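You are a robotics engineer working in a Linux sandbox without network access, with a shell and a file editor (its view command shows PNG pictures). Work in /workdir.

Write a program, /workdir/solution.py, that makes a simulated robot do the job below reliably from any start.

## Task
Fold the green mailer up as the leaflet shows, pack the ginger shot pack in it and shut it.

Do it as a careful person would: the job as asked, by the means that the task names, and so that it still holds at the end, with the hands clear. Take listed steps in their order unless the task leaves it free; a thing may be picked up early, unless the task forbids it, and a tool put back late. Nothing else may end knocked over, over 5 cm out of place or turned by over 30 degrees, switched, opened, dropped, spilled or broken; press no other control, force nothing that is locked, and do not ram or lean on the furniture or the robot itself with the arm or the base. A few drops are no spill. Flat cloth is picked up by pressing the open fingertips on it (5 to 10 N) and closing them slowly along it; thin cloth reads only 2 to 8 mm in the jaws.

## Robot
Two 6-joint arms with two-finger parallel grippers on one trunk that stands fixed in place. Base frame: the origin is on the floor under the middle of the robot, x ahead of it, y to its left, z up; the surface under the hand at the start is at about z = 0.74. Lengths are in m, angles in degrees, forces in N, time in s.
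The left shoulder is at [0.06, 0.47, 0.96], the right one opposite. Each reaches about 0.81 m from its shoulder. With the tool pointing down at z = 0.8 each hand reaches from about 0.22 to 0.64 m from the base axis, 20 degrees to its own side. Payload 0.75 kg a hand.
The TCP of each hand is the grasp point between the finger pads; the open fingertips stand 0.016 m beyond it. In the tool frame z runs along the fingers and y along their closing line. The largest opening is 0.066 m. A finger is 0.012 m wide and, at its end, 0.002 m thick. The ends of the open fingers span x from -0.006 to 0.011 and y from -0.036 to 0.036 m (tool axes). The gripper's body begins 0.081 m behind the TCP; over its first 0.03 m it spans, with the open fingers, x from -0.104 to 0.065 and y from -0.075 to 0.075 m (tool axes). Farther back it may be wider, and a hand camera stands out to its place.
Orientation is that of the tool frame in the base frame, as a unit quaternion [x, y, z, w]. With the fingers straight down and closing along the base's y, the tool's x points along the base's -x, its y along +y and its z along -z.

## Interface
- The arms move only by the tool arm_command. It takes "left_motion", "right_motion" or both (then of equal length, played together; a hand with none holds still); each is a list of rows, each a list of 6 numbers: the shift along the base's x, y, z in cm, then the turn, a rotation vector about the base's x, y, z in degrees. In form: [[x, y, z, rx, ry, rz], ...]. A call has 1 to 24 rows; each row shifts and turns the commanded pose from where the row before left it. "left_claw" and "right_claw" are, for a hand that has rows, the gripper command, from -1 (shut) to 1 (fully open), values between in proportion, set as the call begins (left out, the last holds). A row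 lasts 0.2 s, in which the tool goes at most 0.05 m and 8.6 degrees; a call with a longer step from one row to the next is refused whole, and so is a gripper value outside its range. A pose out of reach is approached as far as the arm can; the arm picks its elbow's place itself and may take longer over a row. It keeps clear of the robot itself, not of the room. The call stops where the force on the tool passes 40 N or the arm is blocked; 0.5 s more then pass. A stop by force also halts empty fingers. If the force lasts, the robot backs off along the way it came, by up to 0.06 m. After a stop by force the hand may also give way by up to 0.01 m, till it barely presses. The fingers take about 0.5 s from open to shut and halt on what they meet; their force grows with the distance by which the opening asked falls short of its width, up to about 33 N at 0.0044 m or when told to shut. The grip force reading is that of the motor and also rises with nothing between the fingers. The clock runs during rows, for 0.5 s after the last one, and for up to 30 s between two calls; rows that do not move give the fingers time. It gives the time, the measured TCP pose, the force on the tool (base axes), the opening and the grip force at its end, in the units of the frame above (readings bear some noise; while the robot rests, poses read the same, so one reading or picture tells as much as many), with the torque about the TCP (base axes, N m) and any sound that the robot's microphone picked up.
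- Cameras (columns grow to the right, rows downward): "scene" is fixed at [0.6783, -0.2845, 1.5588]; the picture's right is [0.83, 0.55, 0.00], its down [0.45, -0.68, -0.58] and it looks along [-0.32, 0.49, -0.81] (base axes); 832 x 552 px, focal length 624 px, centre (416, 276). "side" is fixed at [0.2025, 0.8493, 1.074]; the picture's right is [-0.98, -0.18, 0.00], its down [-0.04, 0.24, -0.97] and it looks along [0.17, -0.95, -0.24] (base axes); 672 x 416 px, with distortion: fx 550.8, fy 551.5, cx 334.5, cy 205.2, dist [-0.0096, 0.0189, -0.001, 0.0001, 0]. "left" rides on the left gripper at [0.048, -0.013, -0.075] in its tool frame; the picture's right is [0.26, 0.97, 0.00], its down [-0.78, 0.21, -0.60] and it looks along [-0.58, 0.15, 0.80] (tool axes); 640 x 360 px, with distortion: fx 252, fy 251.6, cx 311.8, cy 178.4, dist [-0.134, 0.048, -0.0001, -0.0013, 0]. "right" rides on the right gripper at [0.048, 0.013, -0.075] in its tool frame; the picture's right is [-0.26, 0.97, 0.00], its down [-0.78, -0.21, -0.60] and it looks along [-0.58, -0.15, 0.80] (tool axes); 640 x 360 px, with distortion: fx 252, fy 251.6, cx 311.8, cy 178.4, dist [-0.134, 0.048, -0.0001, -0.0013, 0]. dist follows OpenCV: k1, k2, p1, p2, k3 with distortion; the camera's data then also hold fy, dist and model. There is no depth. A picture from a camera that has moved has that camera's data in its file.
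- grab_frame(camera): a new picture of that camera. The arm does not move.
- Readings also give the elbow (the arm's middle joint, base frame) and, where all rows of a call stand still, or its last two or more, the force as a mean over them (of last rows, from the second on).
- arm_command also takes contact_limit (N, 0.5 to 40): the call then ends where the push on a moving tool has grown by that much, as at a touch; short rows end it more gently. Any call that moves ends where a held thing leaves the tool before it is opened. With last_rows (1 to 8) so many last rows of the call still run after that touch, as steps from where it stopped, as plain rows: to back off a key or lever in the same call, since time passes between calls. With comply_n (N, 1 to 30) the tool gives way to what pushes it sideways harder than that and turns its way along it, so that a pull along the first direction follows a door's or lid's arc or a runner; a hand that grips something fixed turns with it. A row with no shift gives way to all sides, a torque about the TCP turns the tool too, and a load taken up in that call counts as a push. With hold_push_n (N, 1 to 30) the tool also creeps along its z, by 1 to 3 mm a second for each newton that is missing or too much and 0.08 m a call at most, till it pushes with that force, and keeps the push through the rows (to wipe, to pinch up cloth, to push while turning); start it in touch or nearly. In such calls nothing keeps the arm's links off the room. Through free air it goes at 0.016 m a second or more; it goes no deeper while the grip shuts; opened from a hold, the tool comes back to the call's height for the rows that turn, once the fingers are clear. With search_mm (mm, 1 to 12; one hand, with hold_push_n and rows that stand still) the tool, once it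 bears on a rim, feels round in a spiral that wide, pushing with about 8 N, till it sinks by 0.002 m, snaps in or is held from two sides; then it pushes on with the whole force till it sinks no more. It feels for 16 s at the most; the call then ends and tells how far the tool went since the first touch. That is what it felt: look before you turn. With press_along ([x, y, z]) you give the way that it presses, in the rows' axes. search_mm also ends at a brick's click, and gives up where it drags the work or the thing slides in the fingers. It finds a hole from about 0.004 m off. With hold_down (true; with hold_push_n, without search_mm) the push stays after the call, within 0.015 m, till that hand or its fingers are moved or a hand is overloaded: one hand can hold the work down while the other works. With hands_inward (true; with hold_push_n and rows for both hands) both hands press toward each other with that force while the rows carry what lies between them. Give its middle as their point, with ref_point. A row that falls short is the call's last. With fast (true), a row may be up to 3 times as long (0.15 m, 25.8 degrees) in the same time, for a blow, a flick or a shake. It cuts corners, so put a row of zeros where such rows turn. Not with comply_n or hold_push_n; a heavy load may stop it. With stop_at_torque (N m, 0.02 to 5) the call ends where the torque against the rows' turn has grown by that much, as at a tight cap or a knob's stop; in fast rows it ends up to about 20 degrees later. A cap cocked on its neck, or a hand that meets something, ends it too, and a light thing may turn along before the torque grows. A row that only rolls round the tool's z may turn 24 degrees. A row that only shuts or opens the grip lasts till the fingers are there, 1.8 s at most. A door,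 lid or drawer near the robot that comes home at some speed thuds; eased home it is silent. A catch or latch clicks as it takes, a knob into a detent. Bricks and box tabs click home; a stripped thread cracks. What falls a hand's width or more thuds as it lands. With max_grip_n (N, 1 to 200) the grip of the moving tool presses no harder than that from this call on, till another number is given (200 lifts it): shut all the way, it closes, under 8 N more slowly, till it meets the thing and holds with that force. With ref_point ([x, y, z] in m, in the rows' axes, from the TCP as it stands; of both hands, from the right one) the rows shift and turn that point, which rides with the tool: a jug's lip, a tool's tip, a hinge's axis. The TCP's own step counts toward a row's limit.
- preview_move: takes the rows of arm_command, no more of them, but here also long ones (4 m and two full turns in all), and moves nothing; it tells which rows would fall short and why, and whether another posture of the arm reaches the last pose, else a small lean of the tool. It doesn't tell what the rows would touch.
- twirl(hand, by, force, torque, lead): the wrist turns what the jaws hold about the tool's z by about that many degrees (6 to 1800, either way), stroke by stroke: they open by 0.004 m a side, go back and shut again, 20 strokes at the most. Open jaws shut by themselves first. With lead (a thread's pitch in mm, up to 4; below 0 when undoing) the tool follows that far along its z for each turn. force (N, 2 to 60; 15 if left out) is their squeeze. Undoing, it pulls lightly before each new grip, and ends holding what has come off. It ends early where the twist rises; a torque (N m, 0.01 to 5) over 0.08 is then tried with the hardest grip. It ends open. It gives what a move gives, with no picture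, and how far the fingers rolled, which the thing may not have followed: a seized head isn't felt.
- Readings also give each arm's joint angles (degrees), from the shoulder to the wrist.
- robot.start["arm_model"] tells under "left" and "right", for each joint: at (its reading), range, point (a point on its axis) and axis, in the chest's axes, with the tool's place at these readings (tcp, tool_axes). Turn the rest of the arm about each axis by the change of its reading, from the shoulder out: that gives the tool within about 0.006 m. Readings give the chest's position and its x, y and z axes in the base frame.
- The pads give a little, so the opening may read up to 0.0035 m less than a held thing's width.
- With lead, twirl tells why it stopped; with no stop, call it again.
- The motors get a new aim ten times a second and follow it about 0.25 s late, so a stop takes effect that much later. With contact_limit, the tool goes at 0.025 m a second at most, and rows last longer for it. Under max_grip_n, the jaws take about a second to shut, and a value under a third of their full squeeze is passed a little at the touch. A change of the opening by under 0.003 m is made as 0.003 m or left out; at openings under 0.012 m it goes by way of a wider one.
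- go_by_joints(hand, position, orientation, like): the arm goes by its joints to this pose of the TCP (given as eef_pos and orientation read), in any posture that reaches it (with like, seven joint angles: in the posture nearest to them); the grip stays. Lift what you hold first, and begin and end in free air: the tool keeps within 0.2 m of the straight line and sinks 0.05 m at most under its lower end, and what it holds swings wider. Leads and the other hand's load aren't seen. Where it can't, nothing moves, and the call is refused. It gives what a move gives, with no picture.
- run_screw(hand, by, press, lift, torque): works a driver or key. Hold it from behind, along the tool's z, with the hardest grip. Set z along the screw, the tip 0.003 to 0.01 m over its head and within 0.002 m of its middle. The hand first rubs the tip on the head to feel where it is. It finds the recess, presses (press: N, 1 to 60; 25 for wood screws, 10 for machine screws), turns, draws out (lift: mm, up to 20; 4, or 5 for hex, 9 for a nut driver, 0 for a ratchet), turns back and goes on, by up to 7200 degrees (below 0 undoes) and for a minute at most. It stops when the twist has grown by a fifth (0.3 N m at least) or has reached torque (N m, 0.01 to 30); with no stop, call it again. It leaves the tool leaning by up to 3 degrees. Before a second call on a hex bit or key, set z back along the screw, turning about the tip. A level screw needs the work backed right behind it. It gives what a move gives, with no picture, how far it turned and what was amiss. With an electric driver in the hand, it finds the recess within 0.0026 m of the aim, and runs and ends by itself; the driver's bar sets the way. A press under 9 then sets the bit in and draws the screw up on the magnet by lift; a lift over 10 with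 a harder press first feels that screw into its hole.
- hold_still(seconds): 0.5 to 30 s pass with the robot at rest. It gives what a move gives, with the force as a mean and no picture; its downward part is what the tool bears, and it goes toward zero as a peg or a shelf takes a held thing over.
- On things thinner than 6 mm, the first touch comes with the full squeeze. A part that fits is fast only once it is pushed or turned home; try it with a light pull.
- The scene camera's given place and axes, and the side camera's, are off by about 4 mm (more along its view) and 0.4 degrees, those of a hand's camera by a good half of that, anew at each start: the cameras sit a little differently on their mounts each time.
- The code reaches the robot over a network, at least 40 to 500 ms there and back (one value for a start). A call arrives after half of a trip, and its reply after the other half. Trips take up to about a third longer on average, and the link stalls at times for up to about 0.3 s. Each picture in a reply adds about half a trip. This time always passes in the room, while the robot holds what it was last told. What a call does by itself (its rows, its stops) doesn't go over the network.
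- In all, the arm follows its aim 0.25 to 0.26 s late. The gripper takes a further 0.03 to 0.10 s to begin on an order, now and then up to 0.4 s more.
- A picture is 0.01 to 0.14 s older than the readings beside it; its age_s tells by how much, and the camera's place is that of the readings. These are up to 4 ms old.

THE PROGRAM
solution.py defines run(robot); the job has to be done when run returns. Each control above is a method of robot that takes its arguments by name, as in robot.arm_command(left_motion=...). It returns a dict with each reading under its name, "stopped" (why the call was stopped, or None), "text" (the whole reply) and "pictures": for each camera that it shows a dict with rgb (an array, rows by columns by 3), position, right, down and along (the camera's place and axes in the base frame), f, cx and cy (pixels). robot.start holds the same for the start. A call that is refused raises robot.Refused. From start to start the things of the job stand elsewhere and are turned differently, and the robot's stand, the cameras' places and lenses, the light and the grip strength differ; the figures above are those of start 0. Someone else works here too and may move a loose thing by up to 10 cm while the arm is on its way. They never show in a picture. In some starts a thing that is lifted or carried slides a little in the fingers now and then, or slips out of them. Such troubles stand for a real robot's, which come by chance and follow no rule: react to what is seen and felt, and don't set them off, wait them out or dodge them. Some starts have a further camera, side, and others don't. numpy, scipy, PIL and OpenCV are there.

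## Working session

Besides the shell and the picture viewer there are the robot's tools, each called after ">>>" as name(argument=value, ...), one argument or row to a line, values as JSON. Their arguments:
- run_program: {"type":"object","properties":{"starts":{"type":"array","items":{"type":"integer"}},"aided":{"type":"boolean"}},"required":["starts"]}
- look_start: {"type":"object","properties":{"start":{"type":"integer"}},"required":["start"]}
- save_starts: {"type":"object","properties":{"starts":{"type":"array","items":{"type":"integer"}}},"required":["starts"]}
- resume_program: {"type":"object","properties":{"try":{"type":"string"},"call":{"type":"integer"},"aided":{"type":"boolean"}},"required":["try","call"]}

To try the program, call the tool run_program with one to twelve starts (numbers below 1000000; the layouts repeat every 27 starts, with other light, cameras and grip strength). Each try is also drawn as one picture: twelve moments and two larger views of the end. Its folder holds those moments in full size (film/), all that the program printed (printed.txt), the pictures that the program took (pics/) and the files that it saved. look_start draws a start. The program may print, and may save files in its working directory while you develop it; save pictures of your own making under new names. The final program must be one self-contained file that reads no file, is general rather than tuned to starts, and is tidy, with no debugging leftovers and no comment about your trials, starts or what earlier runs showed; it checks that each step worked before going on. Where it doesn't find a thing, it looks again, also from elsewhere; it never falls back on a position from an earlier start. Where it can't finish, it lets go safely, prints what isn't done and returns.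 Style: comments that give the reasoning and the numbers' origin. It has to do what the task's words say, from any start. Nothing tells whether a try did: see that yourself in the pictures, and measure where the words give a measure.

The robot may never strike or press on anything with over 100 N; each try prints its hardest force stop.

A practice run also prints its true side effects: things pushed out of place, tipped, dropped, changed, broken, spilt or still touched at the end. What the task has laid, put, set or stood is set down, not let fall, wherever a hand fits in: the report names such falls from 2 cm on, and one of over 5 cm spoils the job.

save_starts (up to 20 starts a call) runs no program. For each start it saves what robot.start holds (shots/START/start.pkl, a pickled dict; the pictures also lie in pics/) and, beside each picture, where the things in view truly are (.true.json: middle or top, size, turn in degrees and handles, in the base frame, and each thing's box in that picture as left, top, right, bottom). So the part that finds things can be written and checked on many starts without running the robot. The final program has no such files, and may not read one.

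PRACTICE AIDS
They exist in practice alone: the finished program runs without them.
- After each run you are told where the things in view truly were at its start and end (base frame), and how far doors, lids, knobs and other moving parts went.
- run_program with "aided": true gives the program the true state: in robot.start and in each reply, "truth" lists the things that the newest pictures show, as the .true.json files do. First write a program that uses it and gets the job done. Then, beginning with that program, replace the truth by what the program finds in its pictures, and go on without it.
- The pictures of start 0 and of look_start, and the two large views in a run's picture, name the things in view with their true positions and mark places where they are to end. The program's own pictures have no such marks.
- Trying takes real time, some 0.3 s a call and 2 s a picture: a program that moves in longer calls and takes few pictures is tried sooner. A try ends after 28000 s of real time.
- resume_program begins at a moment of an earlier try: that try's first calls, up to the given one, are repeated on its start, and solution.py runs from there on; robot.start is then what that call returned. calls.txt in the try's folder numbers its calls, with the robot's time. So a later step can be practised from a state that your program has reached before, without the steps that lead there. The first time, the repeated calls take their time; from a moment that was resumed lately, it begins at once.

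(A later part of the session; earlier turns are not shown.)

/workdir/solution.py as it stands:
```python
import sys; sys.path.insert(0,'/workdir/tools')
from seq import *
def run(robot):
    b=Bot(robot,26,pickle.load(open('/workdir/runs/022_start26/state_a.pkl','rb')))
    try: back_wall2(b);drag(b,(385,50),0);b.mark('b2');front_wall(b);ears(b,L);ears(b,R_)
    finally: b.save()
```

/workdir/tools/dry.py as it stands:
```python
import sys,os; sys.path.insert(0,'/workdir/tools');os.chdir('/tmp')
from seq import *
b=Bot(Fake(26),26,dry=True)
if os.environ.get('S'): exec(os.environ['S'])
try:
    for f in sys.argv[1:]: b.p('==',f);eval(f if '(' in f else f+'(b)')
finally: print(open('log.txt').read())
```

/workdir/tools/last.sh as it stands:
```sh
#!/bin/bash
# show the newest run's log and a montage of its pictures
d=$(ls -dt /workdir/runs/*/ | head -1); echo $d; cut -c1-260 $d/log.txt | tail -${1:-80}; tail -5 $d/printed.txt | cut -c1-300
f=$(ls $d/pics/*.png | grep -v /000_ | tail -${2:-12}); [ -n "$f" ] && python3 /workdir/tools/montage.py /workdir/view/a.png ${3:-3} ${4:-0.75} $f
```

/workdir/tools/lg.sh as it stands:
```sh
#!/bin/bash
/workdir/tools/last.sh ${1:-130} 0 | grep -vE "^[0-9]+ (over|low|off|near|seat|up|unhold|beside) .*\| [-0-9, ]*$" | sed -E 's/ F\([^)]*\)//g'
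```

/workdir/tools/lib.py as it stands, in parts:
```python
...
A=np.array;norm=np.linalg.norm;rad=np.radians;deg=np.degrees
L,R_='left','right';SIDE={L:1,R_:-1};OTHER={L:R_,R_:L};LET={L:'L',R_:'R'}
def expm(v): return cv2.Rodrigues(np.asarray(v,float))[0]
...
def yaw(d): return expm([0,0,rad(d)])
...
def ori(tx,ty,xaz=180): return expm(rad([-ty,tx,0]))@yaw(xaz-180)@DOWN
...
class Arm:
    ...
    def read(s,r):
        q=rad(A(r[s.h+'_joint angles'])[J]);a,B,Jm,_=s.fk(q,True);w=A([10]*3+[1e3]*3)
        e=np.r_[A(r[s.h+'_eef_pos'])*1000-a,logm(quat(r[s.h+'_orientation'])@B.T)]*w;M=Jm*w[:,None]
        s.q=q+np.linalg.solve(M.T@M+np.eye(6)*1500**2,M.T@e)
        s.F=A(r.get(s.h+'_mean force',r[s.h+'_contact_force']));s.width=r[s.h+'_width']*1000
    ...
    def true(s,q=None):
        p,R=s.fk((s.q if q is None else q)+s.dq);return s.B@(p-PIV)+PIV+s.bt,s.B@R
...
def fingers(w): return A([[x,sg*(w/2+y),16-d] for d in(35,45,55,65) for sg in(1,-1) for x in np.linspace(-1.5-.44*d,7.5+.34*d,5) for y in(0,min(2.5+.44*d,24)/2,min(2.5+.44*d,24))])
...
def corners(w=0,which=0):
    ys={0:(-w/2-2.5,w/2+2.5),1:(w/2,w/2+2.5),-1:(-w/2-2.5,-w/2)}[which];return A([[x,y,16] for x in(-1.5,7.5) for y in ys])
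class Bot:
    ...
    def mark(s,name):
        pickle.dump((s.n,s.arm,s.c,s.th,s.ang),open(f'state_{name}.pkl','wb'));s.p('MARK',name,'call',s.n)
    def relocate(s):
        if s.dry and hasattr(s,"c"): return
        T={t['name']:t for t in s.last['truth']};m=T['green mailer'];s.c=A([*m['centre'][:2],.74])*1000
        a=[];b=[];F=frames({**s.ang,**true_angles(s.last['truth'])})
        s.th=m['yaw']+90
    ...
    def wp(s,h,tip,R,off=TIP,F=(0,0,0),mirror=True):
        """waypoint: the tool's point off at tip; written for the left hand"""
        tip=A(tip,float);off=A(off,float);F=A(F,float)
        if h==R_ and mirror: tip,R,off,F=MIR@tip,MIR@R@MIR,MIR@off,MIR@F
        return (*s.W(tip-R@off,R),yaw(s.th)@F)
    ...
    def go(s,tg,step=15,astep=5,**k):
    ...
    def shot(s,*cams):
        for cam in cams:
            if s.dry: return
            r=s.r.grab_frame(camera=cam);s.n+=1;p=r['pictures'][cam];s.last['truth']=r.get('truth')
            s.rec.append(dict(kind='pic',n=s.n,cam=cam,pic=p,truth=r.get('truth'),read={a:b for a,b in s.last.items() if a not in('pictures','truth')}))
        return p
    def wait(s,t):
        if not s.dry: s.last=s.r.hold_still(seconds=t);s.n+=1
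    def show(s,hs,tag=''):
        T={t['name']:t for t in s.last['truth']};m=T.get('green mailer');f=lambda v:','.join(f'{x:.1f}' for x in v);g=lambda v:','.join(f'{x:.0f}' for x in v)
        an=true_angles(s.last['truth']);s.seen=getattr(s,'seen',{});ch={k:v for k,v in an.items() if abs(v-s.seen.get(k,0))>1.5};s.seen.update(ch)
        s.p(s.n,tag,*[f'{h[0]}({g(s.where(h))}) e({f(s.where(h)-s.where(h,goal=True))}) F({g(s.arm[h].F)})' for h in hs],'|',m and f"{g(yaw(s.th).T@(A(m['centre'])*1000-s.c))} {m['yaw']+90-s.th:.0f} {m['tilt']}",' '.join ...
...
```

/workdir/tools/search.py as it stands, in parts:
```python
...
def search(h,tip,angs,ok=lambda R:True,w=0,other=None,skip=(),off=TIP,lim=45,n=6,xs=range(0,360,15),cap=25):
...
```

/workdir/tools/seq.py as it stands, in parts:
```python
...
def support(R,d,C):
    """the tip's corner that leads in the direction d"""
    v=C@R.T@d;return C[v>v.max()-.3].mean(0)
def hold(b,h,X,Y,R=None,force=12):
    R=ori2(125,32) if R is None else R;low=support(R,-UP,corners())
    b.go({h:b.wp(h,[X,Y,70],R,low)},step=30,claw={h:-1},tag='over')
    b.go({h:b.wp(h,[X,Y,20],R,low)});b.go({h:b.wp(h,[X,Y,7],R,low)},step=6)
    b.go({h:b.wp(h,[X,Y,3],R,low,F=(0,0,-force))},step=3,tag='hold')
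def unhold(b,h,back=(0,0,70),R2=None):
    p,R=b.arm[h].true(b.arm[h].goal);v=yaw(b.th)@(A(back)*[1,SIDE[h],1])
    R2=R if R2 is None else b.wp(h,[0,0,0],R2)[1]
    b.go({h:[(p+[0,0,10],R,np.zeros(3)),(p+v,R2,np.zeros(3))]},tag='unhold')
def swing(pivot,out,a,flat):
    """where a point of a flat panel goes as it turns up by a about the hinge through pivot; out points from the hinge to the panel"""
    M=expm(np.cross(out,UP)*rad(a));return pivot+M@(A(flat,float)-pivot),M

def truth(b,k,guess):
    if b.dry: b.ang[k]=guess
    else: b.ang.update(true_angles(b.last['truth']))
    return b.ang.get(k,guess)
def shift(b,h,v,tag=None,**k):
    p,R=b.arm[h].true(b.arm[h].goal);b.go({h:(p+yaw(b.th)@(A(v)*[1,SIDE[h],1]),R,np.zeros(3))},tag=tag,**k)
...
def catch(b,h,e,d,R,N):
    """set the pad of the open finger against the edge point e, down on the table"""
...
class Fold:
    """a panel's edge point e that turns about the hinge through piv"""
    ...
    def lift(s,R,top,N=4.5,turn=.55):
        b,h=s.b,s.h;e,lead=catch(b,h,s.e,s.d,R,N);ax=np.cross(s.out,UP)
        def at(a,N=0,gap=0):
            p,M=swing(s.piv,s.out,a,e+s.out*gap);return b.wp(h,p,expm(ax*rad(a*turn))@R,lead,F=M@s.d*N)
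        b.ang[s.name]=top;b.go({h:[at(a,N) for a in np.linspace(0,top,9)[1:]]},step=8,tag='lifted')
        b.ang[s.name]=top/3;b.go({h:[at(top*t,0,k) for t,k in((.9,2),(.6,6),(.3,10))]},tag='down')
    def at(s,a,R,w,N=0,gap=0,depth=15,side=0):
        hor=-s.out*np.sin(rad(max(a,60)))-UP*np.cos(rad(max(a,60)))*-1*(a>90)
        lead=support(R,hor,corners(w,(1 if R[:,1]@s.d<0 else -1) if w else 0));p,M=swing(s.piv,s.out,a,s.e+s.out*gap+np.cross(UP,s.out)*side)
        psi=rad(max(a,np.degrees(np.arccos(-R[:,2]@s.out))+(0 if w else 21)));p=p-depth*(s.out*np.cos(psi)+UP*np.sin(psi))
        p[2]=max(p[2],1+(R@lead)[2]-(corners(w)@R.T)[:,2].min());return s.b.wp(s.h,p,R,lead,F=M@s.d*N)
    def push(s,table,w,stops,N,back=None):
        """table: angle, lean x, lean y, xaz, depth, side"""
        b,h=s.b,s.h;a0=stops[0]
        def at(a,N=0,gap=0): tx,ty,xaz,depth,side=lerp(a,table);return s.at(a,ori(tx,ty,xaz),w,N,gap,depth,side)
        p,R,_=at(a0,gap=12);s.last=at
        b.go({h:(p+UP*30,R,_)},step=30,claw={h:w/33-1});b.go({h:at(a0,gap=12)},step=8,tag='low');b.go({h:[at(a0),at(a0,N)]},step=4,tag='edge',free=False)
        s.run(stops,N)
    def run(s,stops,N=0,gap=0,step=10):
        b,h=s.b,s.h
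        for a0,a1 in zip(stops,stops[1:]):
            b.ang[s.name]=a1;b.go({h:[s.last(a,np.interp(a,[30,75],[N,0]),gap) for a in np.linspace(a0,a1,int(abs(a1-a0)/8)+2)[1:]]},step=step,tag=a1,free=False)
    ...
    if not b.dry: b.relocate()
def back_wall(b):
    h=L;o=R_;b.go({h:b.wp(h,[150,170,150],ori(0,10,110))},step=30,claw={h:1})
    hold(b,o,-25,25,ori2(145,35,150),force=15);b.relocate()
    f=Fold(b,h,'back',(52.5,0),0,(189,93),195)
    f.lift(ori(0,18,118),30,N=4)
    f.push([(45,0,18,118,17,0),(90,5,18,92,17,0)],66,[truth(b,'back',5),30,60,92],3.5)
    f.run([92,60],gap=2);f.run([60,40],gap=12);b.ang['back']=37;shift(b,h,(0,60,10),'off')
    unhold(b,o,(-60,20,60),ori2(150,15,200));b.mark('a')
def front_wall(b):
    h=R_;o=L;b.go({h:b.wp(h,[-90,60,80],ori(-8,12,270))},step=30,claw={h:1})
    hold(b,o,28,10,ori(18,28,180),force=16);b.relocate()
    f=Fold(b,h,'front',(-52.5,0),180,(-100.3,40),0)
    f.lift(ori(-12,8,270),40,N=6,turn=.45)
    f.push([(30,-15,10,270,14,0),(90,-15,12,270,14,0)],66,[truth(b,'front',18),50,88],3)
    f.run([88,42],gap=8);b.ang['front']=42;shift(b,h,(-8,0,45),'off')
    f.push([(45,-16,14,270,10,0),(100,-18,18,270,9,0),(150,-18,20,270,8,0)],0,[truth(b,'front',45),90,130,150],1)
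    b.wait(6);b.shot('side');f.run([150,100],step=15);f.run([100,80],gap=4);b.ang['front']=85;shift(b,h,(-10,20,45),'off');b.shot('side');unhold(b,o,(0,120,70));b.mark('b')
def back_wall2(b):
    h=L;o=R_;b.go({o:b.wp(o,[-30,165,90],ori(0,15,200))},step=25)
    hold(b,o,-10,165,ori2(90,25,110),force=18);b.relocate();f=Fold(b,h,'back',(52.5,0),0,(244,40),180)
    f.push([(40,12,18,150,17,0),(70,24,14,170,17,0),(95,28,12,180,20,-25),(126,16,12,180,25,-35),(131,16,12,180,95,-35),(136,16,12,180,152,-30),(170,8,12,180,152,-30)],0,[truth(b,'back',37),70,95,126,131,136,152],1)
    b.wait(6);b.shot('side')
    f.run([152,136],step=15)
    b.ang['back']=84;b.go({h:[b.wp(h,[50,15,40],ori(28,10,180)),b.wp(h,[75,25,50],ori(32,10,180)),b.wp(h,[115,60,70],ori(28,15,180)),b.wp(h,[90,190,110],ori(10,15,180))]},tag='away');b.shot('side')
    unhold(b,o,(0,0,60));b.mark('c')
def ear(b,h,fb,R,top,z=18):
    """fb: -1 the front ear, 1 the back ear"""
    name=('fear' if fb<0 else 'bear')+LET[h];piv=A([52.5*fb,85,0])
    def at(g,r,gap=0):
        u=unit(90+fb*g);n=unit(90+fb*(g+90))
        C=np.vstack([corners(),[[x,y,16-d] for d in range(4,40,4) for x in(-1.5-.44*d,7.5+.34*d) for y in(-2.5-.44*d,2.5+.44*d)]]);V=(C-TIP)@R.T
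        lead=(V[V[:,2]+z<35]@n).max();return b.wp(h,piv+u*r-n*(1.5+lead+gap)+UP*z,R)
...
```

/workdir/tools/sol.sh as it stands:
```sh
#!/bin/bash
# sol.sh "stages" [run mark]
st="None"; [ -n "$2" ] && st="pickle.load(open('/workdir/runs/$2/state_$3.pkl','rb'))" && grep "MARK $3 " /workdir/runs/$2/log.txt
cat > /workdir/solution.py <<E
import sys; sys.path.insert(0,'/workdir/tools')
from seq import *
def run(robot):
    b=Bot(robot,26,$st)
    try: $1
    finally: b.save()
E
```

View /workdir/view/a.png

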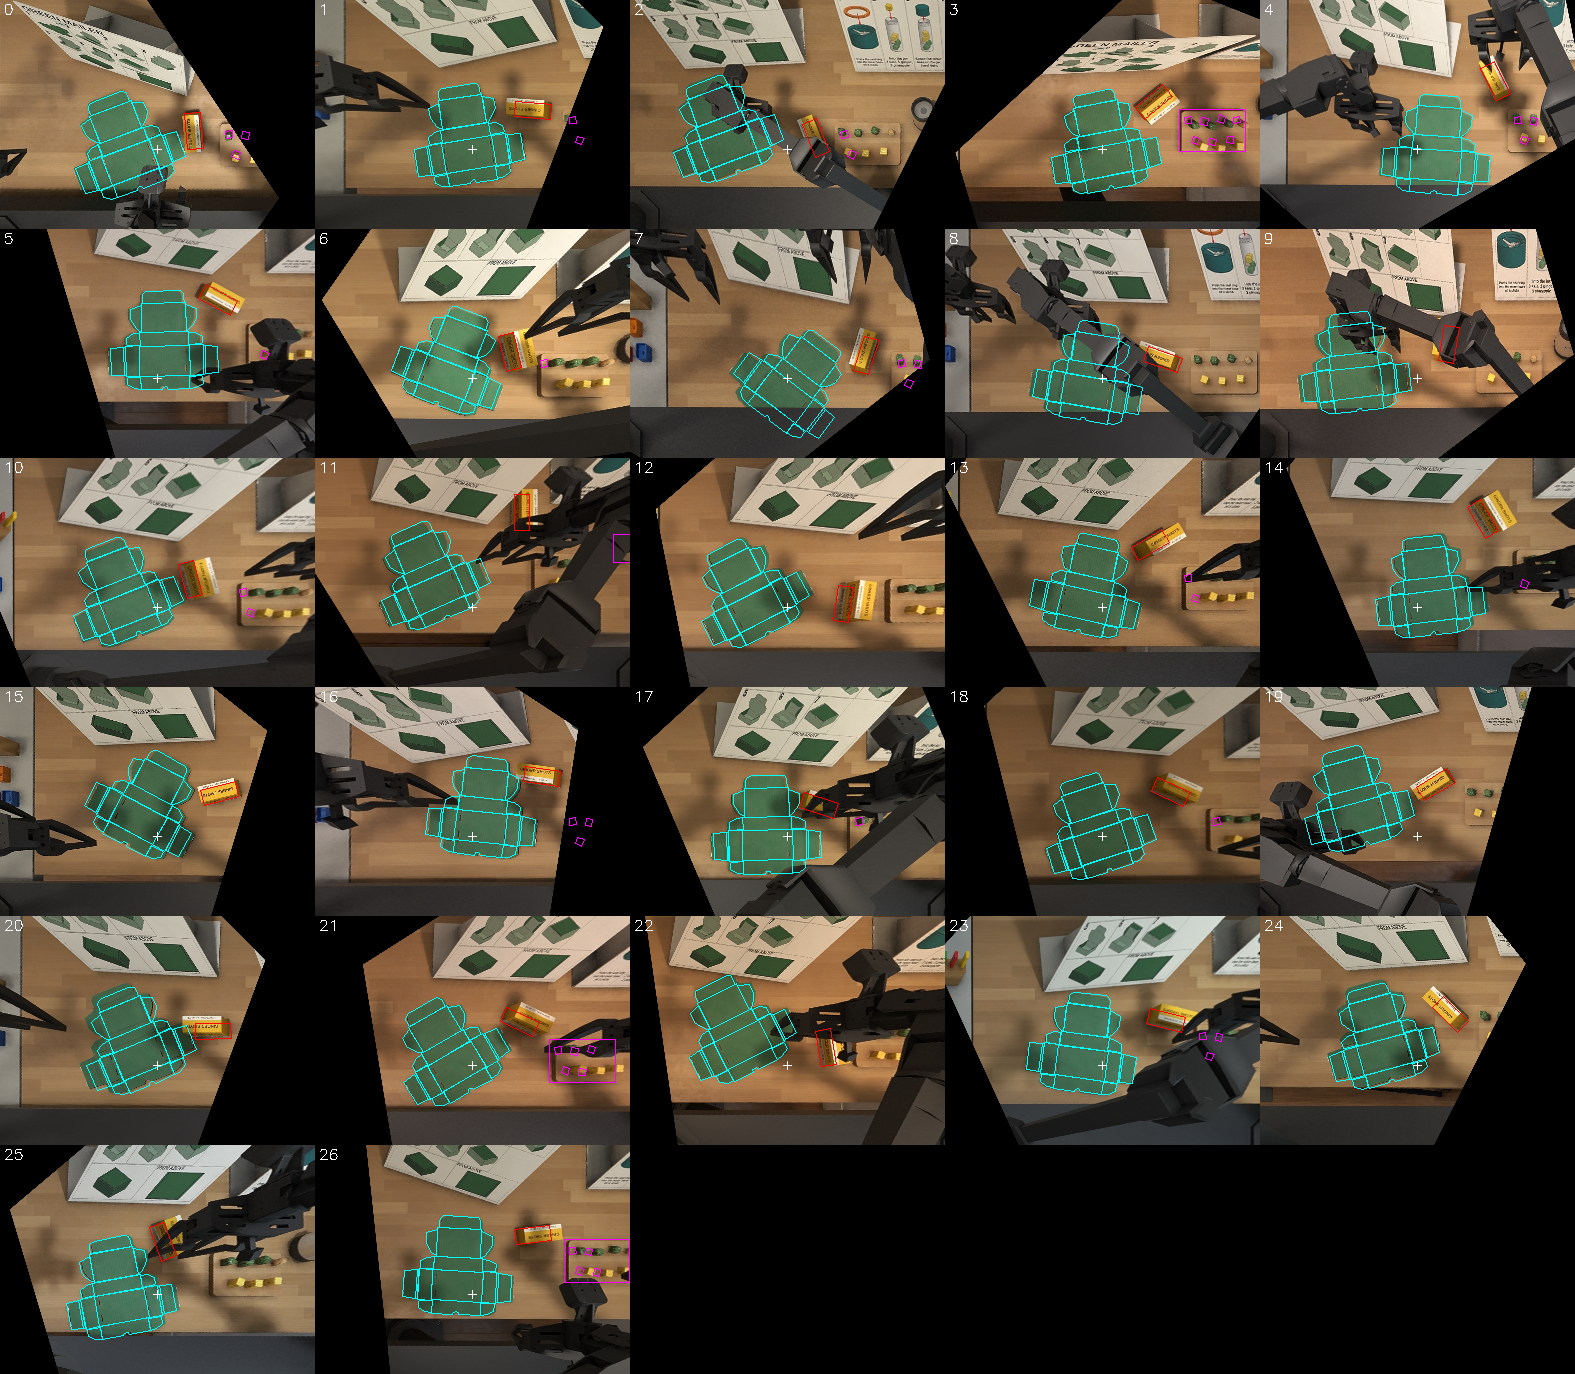

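```bash
cd /workdir; python3 - <<'E'
import re
s=open('tools/seq.py').read()
a=s.index('def back_wall(b):');z=s.index('def back_wall2(b):')
new='''def front_wall(b):
    h=R_;o=L;b.go({h:b.wp(h,[-90,60,80],ori(-8,12,270))},step=30,claw={h:1})
    hold(b,o,25,-5,ori(30,14,180),force=16);b.relocate()
    f=Fold(b,h,'front',(-52.5,0),180,(-100.3,28),0)
    f.lift(ori(-12,10,270),38,N=6,turn=.4)
    f.push([(30,-15,12,270,14,0),(90,-15,14,270,14,0)],66,[truth(b,'front',18),50,88],3)
    f.run([88,42],gap=8);b.ang['front']=42;shift(b,h,(-8,0,45),'off')
    f.push([(45,-14,14,270,10,0),(100,-18,18,270,9,0),(150,-18,20,270,8,0)],0,[truth(b,'front',45),90,130,150],1)
    b.wait(8);b.shot('side');f.run([150,100],step=15);f.run([100,80],gap=4);b.ang['front']=85;shift(b,h,(-10,20,45),'off');b.shot('side');unhold(b,o,(100,120,70));b.mark('a')
def straddle(b,h,X,Y,R,force=15):
    low=support(R,-UP,corners(66))
    b.go({h:b.wp(h,[X,Y,80],R,low)},step=30,claw={h:1},tag='over')
    b.go({h:b.wp(h,[X,Y,20],R,low)});b.go({h:b.wp(h,[X,Y,7],R,low)},step=6)
    b.go({h:b.wp(h,[X,Y,3],R,low,F=(0,0,-force))},step=3,tag='hold')
def back_wall(b):
    h=L;o=R_;b.go({h:b.wp(h,[150,170,150],ori(0,10,110))},step=30,claw={h:1})
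    straddle(b,o,-22,15,ori(4,20,270));b.relocate()
    f=Fold(b,h,'back',(52.5,0),0,(189,93),195)
    f.lift(ori(0,18,118),30,N=4)
    f.push([(45,0,18,118,17,0),(90,5,18,92,17,0)],66,[truth(b,'back',5),30,60,88],3.5)
    f.run([88,60],gap=2);f.run([60,40],gap=12);b.ang['back']=37;shift(b,h,(0,60,10),'off')
    unhold(b,o,(0,10,80));b.mark('b')
'''
s=s[:a]+new+s[z:]
open('tools/seq.py','w').write(s)
E
python3 tools/dry.py "drag(b,(342,100),30)" front_wall back_wall back_wall2 2>&1 | grep -v "^None" | cut -c1-130 | head -52 | tail -47
```

```text
== front_wall
over l 16 table 102 hands 43 reach 469 wrist 31 minx 327 l:base* 87 r:front* 107 34 62 45
hold l 4 table 35 hands 73 reach 469 wrist 56 minx 328 l:base* 20 r:front* 107 37 56 39
near r 3 table 62 hands 33 reach 499 wrist 39 minx 199 l:base* 20 r:front* 35 5 39 123
edge r 5 table 60 hands 28 reach 504 wrist 39 minx 205 l:base* 20 r:front* 31 5 40 123
seat r 2 table 60 hands 28 reach 504 wrist 40 minx 208 l:base* 20 r:front* 31 5 40 123
  stall -0.0 z 0.0 free 7.7
lifted r 9 table 62 hands 11 reach 561 wrist 41 minx 210 l:base* 20 r:front* 29 14 68 118
down r 4 table 72 hands 12 reach 557 wrist 46 minx 208 l:base* 20 r:front* 35 8 46 121
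low r 4 table 61 hands 40 reach 486 wrist 33 minx 201 l:base* 20 r:front* 24 5 33 123
edge r 4 table 59 hands 29 reach 495 wrist 34 minx 204 l:base* 20 r:front* 16 6 35 122
50 r 5 table 62 hands 27 reach 505 wrist 35 minx 212 l:base* 20 r:front* 15 7 38 120
88 r 5 table 83 hands 14 reach 525 wrist 39 minx 237 l:base* 20 r:front* 16 9 43 117
42 r 6 table 80 hands 15 reach 521 wrist 37 minx 216 l:base* 20 r:front* 23 6 37 121
off r 4 table 91 hands 38 reach 496 wrist 38 minx 234 l:base* 20 r:front* 34 6 42 123
low r 4 table 79 hands 66 reach 465 wrist 32 minx 183 l:base* 20 r:front* 30 9 32 121
edge r 5 table 70 hands 56 reach 471 wrist 32 minx 185 l:base* 20 r:front* 19 9 32 120
90 r 6 table 74 hands 44 reach 486 wrist 31 minx 194 l:base* 20 r:front* 19 13 31 116
130 r 6 table 71 hands 29 reach 503 wrist 31 minx 227 l:base* 20 r:front* 21 17 32 111
150 r 3 table 60 hands 21 reach 510 wrist 32 minx 242 l:base* 20 r:front* 26 19 32 108
100 r 7 table 65 hands 26 reach 508 wrist 31 minx 229 l:base* 20 r:front* 22 14 31 114
80 r 3 table 85 hands 44 reach 488 wrist 32 minx 223 l:base* 20 r:front* 25 12 32 117
off r 4 table 97 hands 59 reach 478 wrist 33 minx 245 l:base* 20 r:front* 36 12 36 116
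unhold l 16 table 37 hands 86 reach 469 wrist 56 minx 328 l:base* 22 r:front* 71 30 67 28
MARK a call 0
== back_wall
over r 5 table 132 hands 164 reach 558 wrist 42 minx 999 l:bearL* 189 r:front* 68 24 69 112
hold r 4 table 55 hands 196 reach 554 wrist 61 minx 245 l:bearL* 189 r:front 9 25 61 109
near l 3 table 59 hands 106 reach 404 wrist 29 minx 369 l:wingL* 32 r:front 9 17 29 -24
edge l 4 table 57 hands 100 reach 401 wrist 29 minx 365 l:wingL* 29 r:front 9 18 29 -24
seat l 2 table 57 hands 100 reach 400 wrist 29 minx 365 l:wingL* 29 r:front 9 18 29 -24
  stall -0.0 z 0.0 free 5.5
lifted l 16 table 61 hands 75 reach 398 wrist 23 minx 358 l:wingL* 29 r:front 9 -23 23 18
down l 5 table 79 hands 79 reach 395 wrist 23 minx 365 l:wingL* 30 r:front 9 9 27 -16
low l 4 table 58 hands 110 reach 407 wrist 30 minx 375 l:wingL* 23 r:front 9 17 30 -25
edge l 4 table 58 hands 100 reach 404 wrist 29 minx 365 l:wingL* 19 r:front 9 17 29 -24
30 l 7 table 66 hands 97 reach 399 wrist 30 minx 366 l:wingL* 15 r:front 9 13 34 -17
60 l 8 table 116 hands 89 reach 391 wrist 35 minx 384 l:tuck* 10 r:front 9 11 40 -17
88 l 8 table 162 hands 78 reach 373 wrist 40 minx 999 l:tuck* 7 r:front 9 12 41 -25
60 l 8 table 160 hands 80 reach 377 wrist 40 minx 999 l:tuck* 8 r:front 9 10 40 -17
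40 l 7 table 136 hands 92 reach 395 wrist 38 minx 999 l:tuck* 11 r:front 9 11 38 -14
off l 5 table 138 hands 112 reach 385 wrist 37 minx 999 l:tuck* 26 r:front 9 14 37 -22
unhold r 9 table 58 hands 135 reach 554 wrist 61 minx 245 l:wingL* 62 r:front 12 24 68 111
MARK b call 0
== back_wall2
over r 19 table 117 hands 206 reach 533 wrist 61 minx 405 l:wingL* 62 r:fearR* 88 30 64 -70
hold r 5 table 50 hands 211 reach 531 wrist 58 minx 354 l:wingL* 62 r:innerR* 27 32 58 -74
```

```bash
cd /workdir; cat > /tmp/s1.py <<'E'
import sys; sys.path.insert(0,'/workdir/tools')
from search import *
b.c=A([345,100,740.]);b.th=30
f=Fold(b,R_,'front',(-52.5,0),180,(-100.3,35),0)
O=[]
def add(wp,w):
    p,R=b.Bx(*wp[:2]);O.append(np.vstack([BODY,fingers(w)])@R.T+p)
for a in(30,60,88): add(f.at(a,ori(-15,16,270),66,depth=14),66)
for a in(100,150): add(f.at(a,ori(-18,20,270),0,depth=8),0)
R=ori(-12,14,270);C=corners(66,1 if R[:,1]@f.d<0 else -1);lead=support(R,f.d,C)
for a in(0,35):
    p,M=swing(f.piv,f.out,a,f.e);add(b.wp(R_,p,expm(np.cross(f.out,UP)*rad(a*.4))@R,lead),66)
O=np.vstack(O)
for tip in([25,-5,3],[25,10,3]):
    print(tip);search(L,tip,[{'back':0},{'front':90},{'front':150}],other=O,n=8,cap=36)
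E
python3 /tmp/s1.py
```

```text
[25, -5, 3]
  [15,30,240] c26 J(62 28 71); [20,25,195] c25 J(49 37 39); [25,25,225] c25 J(52 42 66); [35,20,15] c23 J(48 56 -137); [15,40,75] c22 J(94 29 -128); [20,30,270] c22 J(63 34 100); [25,35,45] c21 J(73 39 -137); [15,40,90] c18 J(94 30 -113)
[25, 10, 3]
  [20,25,225] c30 J(52 36 65); [15,25,240] c29 J(49 30 83); [30,15,195] c27 J(39 54 50); [25,20,270] c26 J(44 45 119); [35,15,15] c26 J(42 59 -132); [20,35,60] c25 J(77 34 -127); [30,25,30] c25 J(54 47 -132); [10,40,90] c22 J(106 25 -125)
```

```bash
cd /workdir; python3 - <<'E'
s=open('tools/seq.py').read()
s=s.replace("hold(b,o,25,-5,ori(30,14,180),force=16)","hold(b,o,25,0,ori(24,24,225),force=16)").replace("(-100.3,28),0)","(-100.3,35),0)").replace("f.lift(ori(-12,10,270),38","f.lift(ori(-12,14,270),36").replace("[(30,-15,12,270,14,0),(90,-15,14,270,14,0)]","[(30,-15,16,270,14,0),(90,-15,16,270,14,0)]").replace("(45,-14,14,270,10,0)","(45,-11,14,270,10,0)")
s=s.replace("straddle(b,o,-22,15,ori(4,20,270))","straddle(b,o,-22,15,ori(4,16,270))")
open('tools/seq.py','w').write(s)
E
python3 tools/dry.py "drag(b,(345,100),30)" front_wall back_wall back_wall2 2>&1 | grep -v "^None" | cut -c1-130 | awk '{for(i=1;i<NF;i++){if(($i=="hands"&&$(i+1)<25)||($i=="minx"&&$(i+1)<192)||($i=="reach"&&$(i+1)>565)||($i=="wrist"&&$(i+1)<16)){print;break}}}'; tools/sol.sh "drag(b,(345,100),30);b.mark('s');front_wall(b);back_wall(b);back_wall2(b)"
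```

```text
dragged l r 12 table 61 hands 86 reach 531 wrist 15 minx 186 l:topL* 32 r:innerR* 32 -24 16 37 17 51 -54
up l r 6 table 66 hands 86 reach 534 wrist 16 minx 186 l:innerL* 37 r:innerR* 37 -14 29 27 15 58 -51
lifted r 9 table 59 hands 20 reach 548 wrist 38 minx 220 l:base* 22 r:front* 27 18 62 114
down r 4 table 68 hands 22 reach 544 wrist 42 minx 217 l:base* 22 r:front* 33 14 42 115
88 r 5 table 80 hands 21 reach 522 wrist 37 minx 246 l:base* 22 r:front* 14 13 41 114
42 r 6 table 77 hands 24 reach 517 wrist 34 minx 225 l:base* 22 r:front* 21 13 34 114
over r 4 table 134 hands 157 reach 567 wrist 45 minx 999 l:bearL* 189 r:front* 70 19 73 116
```

>>> run_program(
  starts=[26],
  aided=true,
)

```text
start 26: the program ran to its end; ended at 207 s after 84 calls; force stops 0; side effects: none; picture: runs/024_start26/film.png
truly, at the start (base frame, m): green mailer middle [0.358, 0.054, 0.741], turned -93.0 degrees; ginger shot pack middle [0.537, -0.212, 0.758], turned 97.0 degrees; green mailer inside top [0.362, 0.054, 0.743], turned -93.0 degrees; kale wad middle [0.481, -0.35, 0.764], turned -85.0 degrees; pineapple cube middle [0.41, -0.375, 0.764], turned -111.0 degrees; green mailer right inner wall middle [0.35, -0.112, 0.741], turned to 0.0 degrees (shut 90.0, open 0.0); green mailer right wall top middle [0.351, -0.085, 0.741], turned to 0.0 degrees (shut 90.0, open 0.0); kale wad middle [0.477, -0.407, 0.764], turned -98.0 degrees; pineapple cube middle [0.405, -0.435, 0.764], turned -97.0 degrees; green mailer right back ear middle [0.428, -0.057, 0.741], turned to 0.0 degrees (shut 90.0, open 0.0); green mailer right outer wall middle [0.353, -0.058, 0.741], turned to 0.0 degrees (shut 90.0, open 0.0); green mailer front wall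 middle [0.282, 0.058, 0.741], turned to 0.0 degrees (shut 90.0, open 0.0); small chopping board middle [0.445, -0.435, 0.746], turned -90.0 degrees; green mailer left front ear middle [0.288, 0.165, 0.741], turned to -0.0 degrees (shut 90.0, open 0.0); green mailer right lid wing middle [0.506, -0.047, 0.741], turned to 0.0 degrees (shut 90.0, open 0.0); green mailer right front ear middle [0.278, -0.05, 0.741], turned to -0.0 degrees (shut 90.0, open 0.0)
truly, at the end (base frame, m): green mailer middle [0.369, 0.101, 0.742], turned -70.0 degrees; ginger shot pack middle [0.537, -0.212, 0.758], turned 97.0 degrees; green mailer inside top [0.373, 0.102, 0.743], turned -70.0 degrees; green mailer right inner wall middle [0.426, -0.056, 0.741], turned to 0.1 degrees (shut 90.0, open 0.0); green mailer right wall top middle [0.417, -0.031, 0.742], turned to -0.1 degrees (shut 90.0, open 0.0); green mailer right outer wall middle [0.407, -0.005, 0.742], turned to 0.0 degrees (shut 90.0, open 0.0); green mailer right back ear middle [0.459, 0.019, 0.764], turned to -1.2 degrees (shut 90.0, open 0.0); green mailer right lid wing middle [0.466, 0.036, 0.84], turned to -0.0 degrees (shut 90.0, open 0.0); green mailer left lid wing middle [0.402, 0.213, 0.84], turned to 1.4 degrees (shut 90.0, open 0.0); green mailer right front ear middle [0.335, -0.026, 0.742], turned to 1.4 degrees (shut 90.0, open 0.0); green mailer left back ear middle [0.386, 0.221, 0.764], turned to -1.2 degrees (shut 90.0, open 0.0); green mailer left inner wall middle [0.312, 0.257, 0.742], turned to -0.0 degrees (shut 90.0, open 0.0); green mailer left wall top middle [0.321, 0.232, 0.742], turned to 0.1 degrees (shut 90.0, open 0.0); green mailer left outer wall middle [0.33, 0.206, 0.742], turned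 to 0.0 degrees (shut 90.0, open 0.0); green mailer lid middle [0.434, 0.124, 0.839], turned to 1.2 degrees (shut 90.0, open 0.0); green mailer back wall middle [0.422, 0.12, 0.765], turned to 79.5 degrees (shut 90.0, open 0.0)
truly, parts that move: green mailer right inner wall turns from 90 (shut) to 0 (open) degrees: 0 at the start, 0 to 0.3 on the way, 0.1 at the end; green mailer right wall top turns from 90 (shut) to 0 (open) degrees: 0 at the start, -0.3 to 0.2 on the way, -0.1 at the end; green mailer right back ear turns from 90 (shut) to 0 (open) degrees: 0 at the start, -3.7 to 0.1 on the way, -1.2 at the end; green mailer right outer wall turns from 90 (shut) to 0 (open) degrees: 0 at the start, 0 to 0.8 on the way, 0 at the end; green mailer front wall turns from 90 (shut) to 0 (open) degrees: 0 at the start, 0 to 12.2 on the way, 0.6 at the end; green mailer left front ear turns from 90 (shut) to 0 (open) degrees: -0 at the start, -0 to -0 on the way, -0 at the end; green mailer right lid wing turns from 90 (shut) to 0 (open) degrees: 0 at the start, 0 to 0 on the way, -0 at the end; green mailer right front ear turns from 90 (shut) to 0 (open) degrees: -0 at the start, -0 to 1.4 on the way, 1.4 at the end
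```

```bash
cd /workdir; tools/lg.sh
```

```text
/workdir/runs/024_start26/
4 press l(-10,133,4) e(-1.6,2.2,-0.4) r(-10,132,5) e(-1.8,1.2,0.5) | 0,0,2 0 0 
5 dragged l(-9,132,2) e(-0.8,1.3,-2.0) r(-11,132,5) e(-3.0,0.6,0.9) | 21,-10,1 -12 0 
MARK s call 6
12 hold l(23,-2,6) e(1.0,1.0,0.5) | 0,0,1 0 0 
17 edge r(-68,36,9) e(-0.1,-0.3,0.3) | 0,0,1 0 0 
  stall 0.0 z 0.2 free 9.2
19 lifted r(-52,42,27) e(5.9,5.7,-1.1) | 1,-1,1 1 0 
20 down r(-76,36,18) e(0.7,-0.3,0.9) | 1,-1,1 1 0 
23 edge r(-67,37,10) e(-2.5,1.1,-1.2) | 1,-1,1 1 0 
24 50 r(-61,37,21) e(-12.3,0.7,-11.3) | 5,-1,2 1 0 front=12
25 88 r(-23,32,45) e(-0.1,0.6,-0.0) | 7,-0,1 1 0 front=0
26 42 r(-59,37,32) e(0.4,0.9,-0.5) | 7,-0,1 1 0 
30 edge r(-104,35,3) e(0.4,0.0,0.6) | 7,-0,1 1 0 
31 90 r(-59,31,41) e(-1.8,0.2,0.1) | 7,-0,1 1 0 
32 130 r(-33,30,33) e(-1.8,-0.4,-0.1) | 7,-0,1 1 0 
33 150 r(-23,31,24) e(-1.3,-0.1,0.4) | 7,-0,1 1 0 
36 100 r(-50,30,41) e(0.2,-0.7,0.6) | 7,-0,1 1 0 
37 80 r(-67,30,44) e(-0.2,-0.2,0.8) | 7,-0,1 1 0 
MARK a call 40
46 hold r(-58,12,7) e(-0.7,0.8,-0.1) | 4,1,1 1 0 
51 edge l(163,75,7) e(0.7,0.8,0.2) | 1,-0,1 0 0 
  stall -0.9 z 0.6 free 6.6
53 lifted l(144,77,64) e(-0.3,2.1,-3.3) | 0,0,1 0 0 back=20 lid=12 wingL=6
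54 down l(171,75,27) e(0.4,-0.1,-0.4) | 0,0,1 0 0 back=3 lid=-1 wingL=0
57 edge l(162,74,7) e(0.1,0.0,-0.1) | 0,0,1 0 0 
58 30 l(148,76,57) e(3.9,1.9,-0.2) | 0,0,1 1 0 back=17 lid=10 wingL=6
59 60 l(98,80,110) e(6.6,1.7,2.3) | 0,0,1 1 0 back=46 lid=14
60 88 l(28,88,126) e(2.6,0.7,0.9) | 0,0,1 1 0 back=79 lid=10 wingL=4
61 60 l(95,80,108) e(1.9,1.0,-0.8) | 0,0,1 1 0 back=54 lid=4
62 40 l(141,75,84) e(0.6,0.3,-0.3) | 0,0,1 1 0 back=35 lid=1 wingL=1
MARK b call 64
69 hold r(-11,162,6) e(-0.6,1.3,0.7) | -3,-1,2 1 0 
72 edge l(217,39,90) e(-2.0,-1.2,-1.4) | 0,0,2 0 0 
73 70 l(123,41,159) e(0.5,-0.2,-3.0) | 0,0,3 0 1 back=65 lid=5
74 95 l(43,12,170) e(-0.5,-0.7,-1.1) | 0,0,2 0 0 back=90 lid=8
75 126 l(-39,1,135) e(0.5,-1.1,-0.9) | 0,0,2 0 0 back=120
76 131 l(-7,-0,75) e(-1.2,-2.5,0.9) | 0,0,2 0 0 back=128 lid=6
77 136 l(29,4,32) e(-0.3,-3.9,3.3) | 0,0,2 0 0 back=134 lid=1
78 152 l(29,4,30) e(6.2,-3.7,9.0) | 0,0,1 0 0 back=137 bearL=-2 bearR=-2
81 136 l(30,4,32) e(0.6,-3.4,2.5) | -1,0,2 0 0 back=133
82 away l(88,188,108) e(-1.6,-2.0,-2.0) | -1,0,2 0 0 back=80
MARK c call 84
```

```bash
cd /workdir; sed -n 8,24p runs/024_start26/log.txt; python3 - <<'E'
import pickle,numpy as np
np.set_printoptions(precision=1,suppress=True)
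R=pickle.load(open('/workdir/runs/024_start26/rec.pkl','rb'))
for r in R:
    if r['kind']=='move' and 15<=r['n']<=26:
        d=r['read'];T={t['name']:t for t in d['truth']};print(r['n'],d['clock'],d['right_contact_force'],d['right_wrist_torque'],[ (k[13:],T[k]['now']) for k in T if 'front' in k],d['right_width'])
E
```

```text
16 near r(-74,35,11) e(0.2,-0.9,1.1) F(-3,-4,1) | 0,0,1 0 0 
17 edge r(-68,36,9) e(-0.1,-0.3,0.3) F(-8,-6,2) | 0,0,1 0 0 
18 seat r(-68,35,9) e(0.0,-0.7,0.2) F(-6,-4,7) | 0,0,1 0 0 
  stall 0.0 z 0.2 free 9.2
19 lifted r(-52,42,27) e(5.9,5.7,-1.1) F(-4,-6,1) | 1,-1,1 1 0 
20 down r(-76,36,18) e(0.7,-0.3,0.9) F(3,4,-2) | 1,-1,1 1 0 
22 low r(-79,37,10) e(-2.5,0.4,-0.9) F(-1,-0,2) | 1,-1,1 1 0 
23 edge r(-67,37,10) e(-2.5,1.1,-1.2) F(-8,-9,4) | 1,-1,1 1 0 
24 50 r(-61,37,21) e(-12.3,0.7,-11.3) F(-10,-8,-3) | 5,-1,2 1 0 front=12
25 88 r(-23,32,45) e(-0.1,0.6,-0.0) F(-3,-4,1) | 7,-0,1 1 0 front=0
26 42 r(-59,37,32) e(0.4,0.9,-0.5) F(3,4,-2) | 7,-0,1 1 0 
27 off r(-67,37,77) e(0.0,0.5,-0.5) F(3,4,-2) | 7,-0,1 1 0 
29 low r(-118,35,2) e(-1.2,-0.1,-1.0) F(-0,-1,1) | 7,-0,1 1 0 
30 edge r(-104,35,3) e(0.4,0.0,0.6) F(-2,-4,2) | 7,-0,1 1 0 
31 90 r(-59,31,41) e(-1.8,0.2,0.1) F(-2,-4,0) | 7,-0,1 1 0 
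32 130 r(-33,30,33) e(-1.8,-0.4,-0.1) F(-2,-4,1) | 7,-0,1 1 0 
33 150 r(-23,31,24) e(-1.3,-0.1,0.4) F(-3,-4,2) | 7,-0,1 1 0 
15 39.3 [-1.9, -3.8, 1.9] [-0.12, 0.01, 0.02] [('front wall', 0.0), ('right front ear', 0.0), ('left front ear', 0.0)] 0.0658
16 41.0 [-3.3, -4.1, 0.8] [0.09, -0.06, 0.0] [('front wall', 0.0), ('right front ear', 0.0), ('left front ear', -0.0)] 0.0658
17 43.1 [-7.6, -6.5, 1.7] [-0.09, 0.13, 0.06] [('front wall', -0.0), ('right front ear', 0.0), ('left front ear', 0.0)] 0.066
18 44.6 [-6.5, -3.9, 6.7] [-0.27, 0.39, 0.15] [('front wall', -0.0), ('right front ear', 0.0), ('left front ear', 0.0)] 0.066
19 47.5 [-3.7, -5.8, 1.1] [0.09, -0.1, 0.01] [('front wall', 0.4), ('right front ear', 0.0), ('left front ear', 0.0)] 0.0658
20 49.4 [3.3, 3.8, -2.1] [-0.07, 0.06, -0.02] [('front wall', 0.4), ('right front ear', 0.0), ('left front ear', 0.0)] 0.0658
21 50.8 [2.3, 4.9, -1.6] [-0.05, 0.04, -0.03] [('front wall', 0.4), ('right front ear', 0.0), ('left front ear', 0.0)] 0.0658
22 52.7 [-0.9, -0.4, 1.7] [-0.11, 0.03, -0.01] [('front wall', 0.4), ('right front ear', 0.0), ('left front ear', 0.0)] 0.0658
23 54.6 [-7.7, -9.2, 4.1] [-0.01, 0.11, 0.13] [('front wall', 0.2), ('right front ear', 0.0), ('left front ear', 0.0)] 0.066
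24 57.1 [-9.6, -8.0, -3.0] [-0.05, 0.02, 0.13] [('front wall', 12.2), ('right front ear', 0.0), ('left front ear', 0.0)] 0.066
25 59.2 [-2.8, -4.5, 0.6] [0.05, -0.05, 0.01] [('front wall', 0.5), ('right front ear', 0.0), ('left front ear', 0.0)] 0.0658
26 61.5 [2.7, 4.5, -2.1] [-0.09, 0.05, 0.02] [('front wall', 0.5), ('right front ear', 0.0), ('left front ear', 0.0)] 0.0658
```

View /workdir/runs/024_start26/film.png

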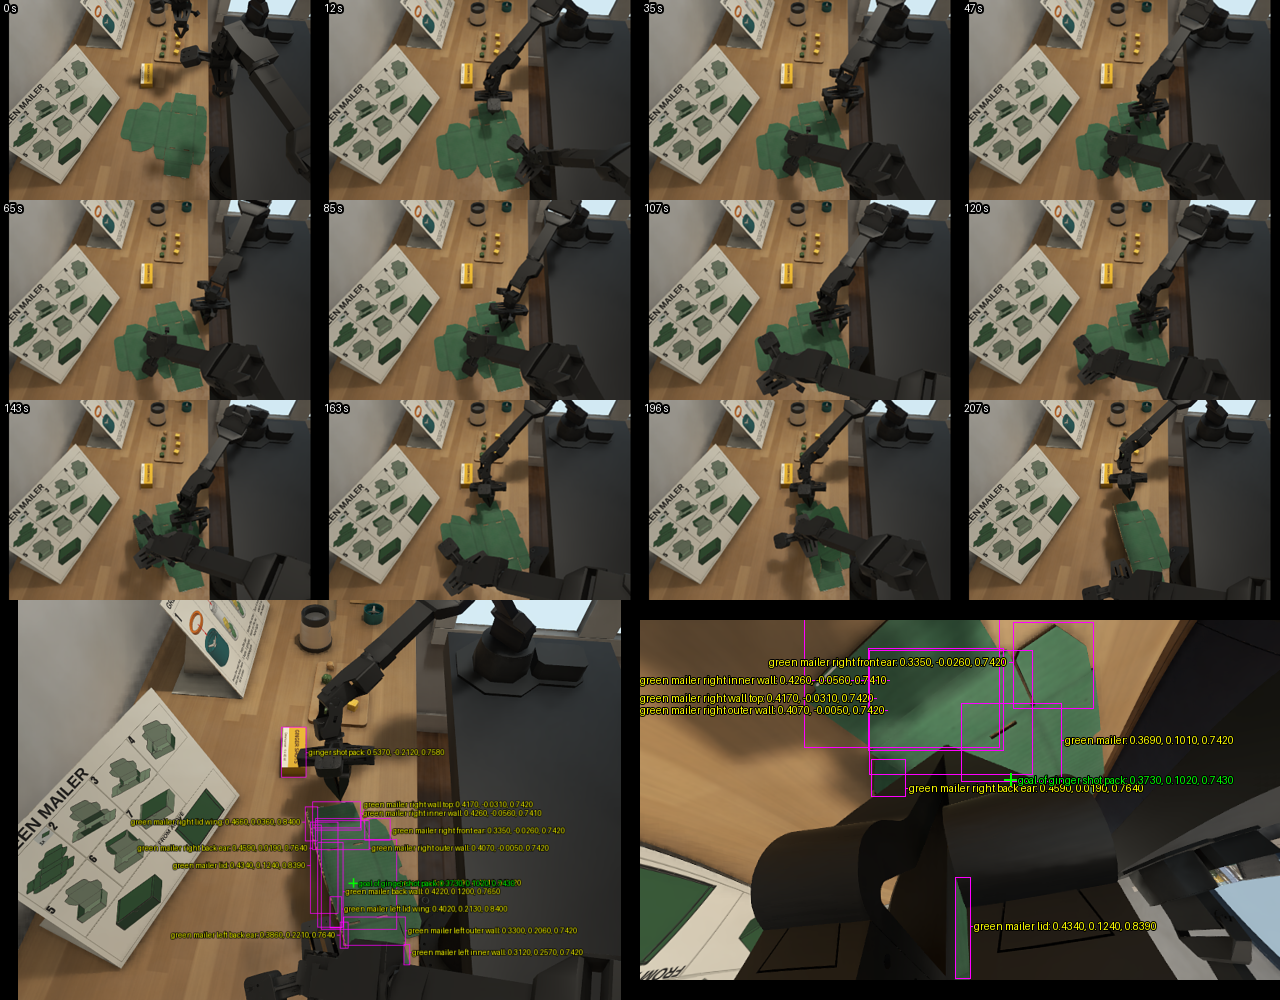

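```bash
cd /workdir; cat >> tools/seq.py <<'E'
def lean_on(b,h,F):
    p,R=b.arm[h].true(b.arm[h].goal);b.go({h:(p,R,yaw(b.th)@(A(F,float)*[1,SIDE[h],1]))},free=False)
def test_front(b):
    h=R_;o=L;b.go({h:b.wp(h,[-90,60,80],ori(-8,12,270))},step=30,claw={h:1})
    hold(b,o,25,-10,ori(24,24,225),force=20)
    for N,R in((9,ori(-12,12,270)),(12,ori(-4,12,270))):
        b.relocate();f=Fold(b,h,'front',(-52.5,0),180,(-100.3,35),0);lean_on(b,o,(-5,0,-20))
        e,lead=catch(b,h,f.e,f.d,R,N);ax=np.cross(f.out,UP)
        def at(a,N=0,gap=0,T=0):
            p,M=swing(f.piv,f.out,a,e+f.out*gap);return b.wp(h,p,expm(ax*rad(a*.3))@R,lead,F=M@(f.d*N+UP*T))
        for a in(3,6,10,15,22,30,40):
            b.ang['front']=a;b.go({h:at(a,N,T=min(a/4,3))},step=4,tag=a,free=False)
        b.go({h:[at(40*t,0,k) for t,k in((.9,2),(.6,6),(.3,10))]},tag='down');b.show([o]);lean_on(b,o,(0,0,-20))
        if truth(b,'front',0)>4: break
E
python3 tools/dry.py "drag(b,(369,101),20)" test_front | tail -5;  tools/sol.sh "test_front(b)" 024_start26 s
```

```text
40 r 2 table 78 hands 9 reach 576 wrist 70 minx 275 l:base* 22 r:front* 30 18 73 125
down r 6 table 71 hands 10 reach 574 wrist 55 minx 238 l:base* 22 r:front* 23 13 55 126
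0  l(22,-13,6) e(0.0,0.0,0.0) F(-0,0,-0) | -26,-40,1 -23 0 
None l 2 table 32 hands 28 reach 476 wrist 53 minx 335 l:base* 22 r:front* 23 40 53 70

MARK s call 6
```

>>> resume_program(
  try="024_start26",
  call=6,
  aided=true,
)

```text
start 26: the program ran to its end; ended at 86 s after 38 calls; force stops 0; side effects: gift is still touched; picture: runs/025_start26/film.png
truly, at the start (base frame, m): green mailer middle [0.358, 0.054, 0.741], turned -93.0 degrees; ginger shot pack middle [0.537, -0.212, 0.758], turned 97.0 degrees; green mailer inside top [0.362, 0.054, 0.743], turned -93.0 degrees; kale wad middle [0.481, -0.35, 0.764], turned -85.0 degrees; pineapple cube middle [0.41, -0.375, 0.764], turned -111.0 degrees; green mailer right inner wall middle [0.35, -0.112, 0.741], turned to 0.0 degrees (shut 90.0, open 0.0); green mailer right wall top middle [0.351, -0.085, 0.741], turned to 0.0 degrees (shut 90.0, open 0.0); kale wad middle [0.477, -0.407, 0.764], turned -98.0 degrees; pineapple cube middle [0.405, -0.435, 0.764], turned -97.0 degrees; green mailer right back ear middle [0.428, -0.057, 0.741], turned to 0.0 degrees (shut 90.0, open 0.0); green mailer right outer wall middle [0.353, -0.058, 0.741], turned to 0.0 degrees (shut 90.0, open 0.0); green mailer front wall middle [0.282, 0.058, 0.741], turned to 0.0 degrees (shut 90.0, open 0.0); small chopping board middle [0.445, -0.435, 0.746], turned -90.0 degrees; green mailer left front ear middle [0.288, 0.165, 0.741], turned to -0.0 degrees (shut 90.0, open 0.0); green mailer right lid wing middle [0.506, -0.047, 0.741], turned to 0.0 degrees (shut 90.0, open 0.0); green mailer right front ear middle [0.278, -0.05, 0.741], turned to -0.0 degrees (shut 90.0, open 0.0)
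truly, at the end (base frame, m): green mailer middle [0.369, 0.102, 0.741], turned -71.0 degrees; ginger shot pack middle [0.537, -0.212, 0.758], turned 97.0 degrees; green mailer inside top [0.373, 0.103, 0.743], turned -71.0 degrees; green mailer front wall middle [0.298, 0.077, 0.745], turned to 9.6 degrees (shut 90.0, open 0.0); green mailer back wall middle [0.442, 0.126, 0.741], turned to 0.0 degrees (shut 90.0, open 0.0); green mailer right front ear middle [0.333, -0.024, 0.745], turned to 0.0 degrees (shut 90.0, open 0.0); green mailer right outer wall middle [0.406, -0.005, 0.742], turned to 0.0 degrees (shut 90.0, open 0.0); green mailer right back ear middle [0.475, 0.024, 0.742], turned to 0.0 degrees (shut 90.0, open 0.0); green mailer lid middle [0.513, 0.15, 0.741], turned to -0.0 degrees (shut 90.0, open 0.0); green mailer left back ear middle [0.406, 0.227, 0.742], turned to 0.0 degrees (shut 90.0, open 0.0); green mailer left outer wall middle [0.333, 0.208, 0.741], turned to 0.0 degrees (shut 90.0, open 0.0); green mailer right wall top middle [0.414, -0.031, 0.742], turned to 0.2 degrees (shut 90.0, open 0.0); green mailer left front ear middle [0.264, 0.179, 0.745], turned to 0.0 degrees (shut 90.0, open 0.0); green mailer left wall top middle [0.324, 0.234, 0.742], turned to 0.1 degrees (shut 90.0, open 0.0); green mailer right inner wall middle [0.423, -0.056, 0.742], turned to -0.0 degrees (shut 90.0, open 0.0); green mailer right lid wing middle [0.544, 0.061, 0.742], turned to 0.0 degrees (shut 90.0, open 0.0)
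truly, parts that move: green mailer right inner wall turns from 90 (shut) to 0 (open) degrees: 0 at the start, 0 to 0 on the way, -0 at the end; green mailer right wall top turns from 90 (shut) to 0 (open) degrees: 0 at the start, 0 to 0.2 on the way, 0.2 at the end; green mailer right back ear turns from 90 (shut) to 0 (open) degrees: 0 at the start, 0 to 0 on the way, 0 at the end; green mailer right outer wall turns from 90 (shut) to 0 (open) degrees: 0 at the start, 0 to 0 on the way, 0 at the end; green mailer front wall turns from 90 (shut) to 0 (open) degrees: 0 at the start, 0 to 28.7 on the way, 9.6 at the end; green mailer left front ear turns from 90 (shut) to 0 (open) degrees: -0 at the start, -0 to -0 on the way, 0 at the end; green mailer right lid wing turns from 90 (shut) to 0 (open) degrees: 0 at the start, 0 to 0 on the way, 0 at the end; green mailer right front ear turns from 90 (shut) to 0 (open) degrees: -0 at the start, -0 to -0 on the way, 0 at the end
```

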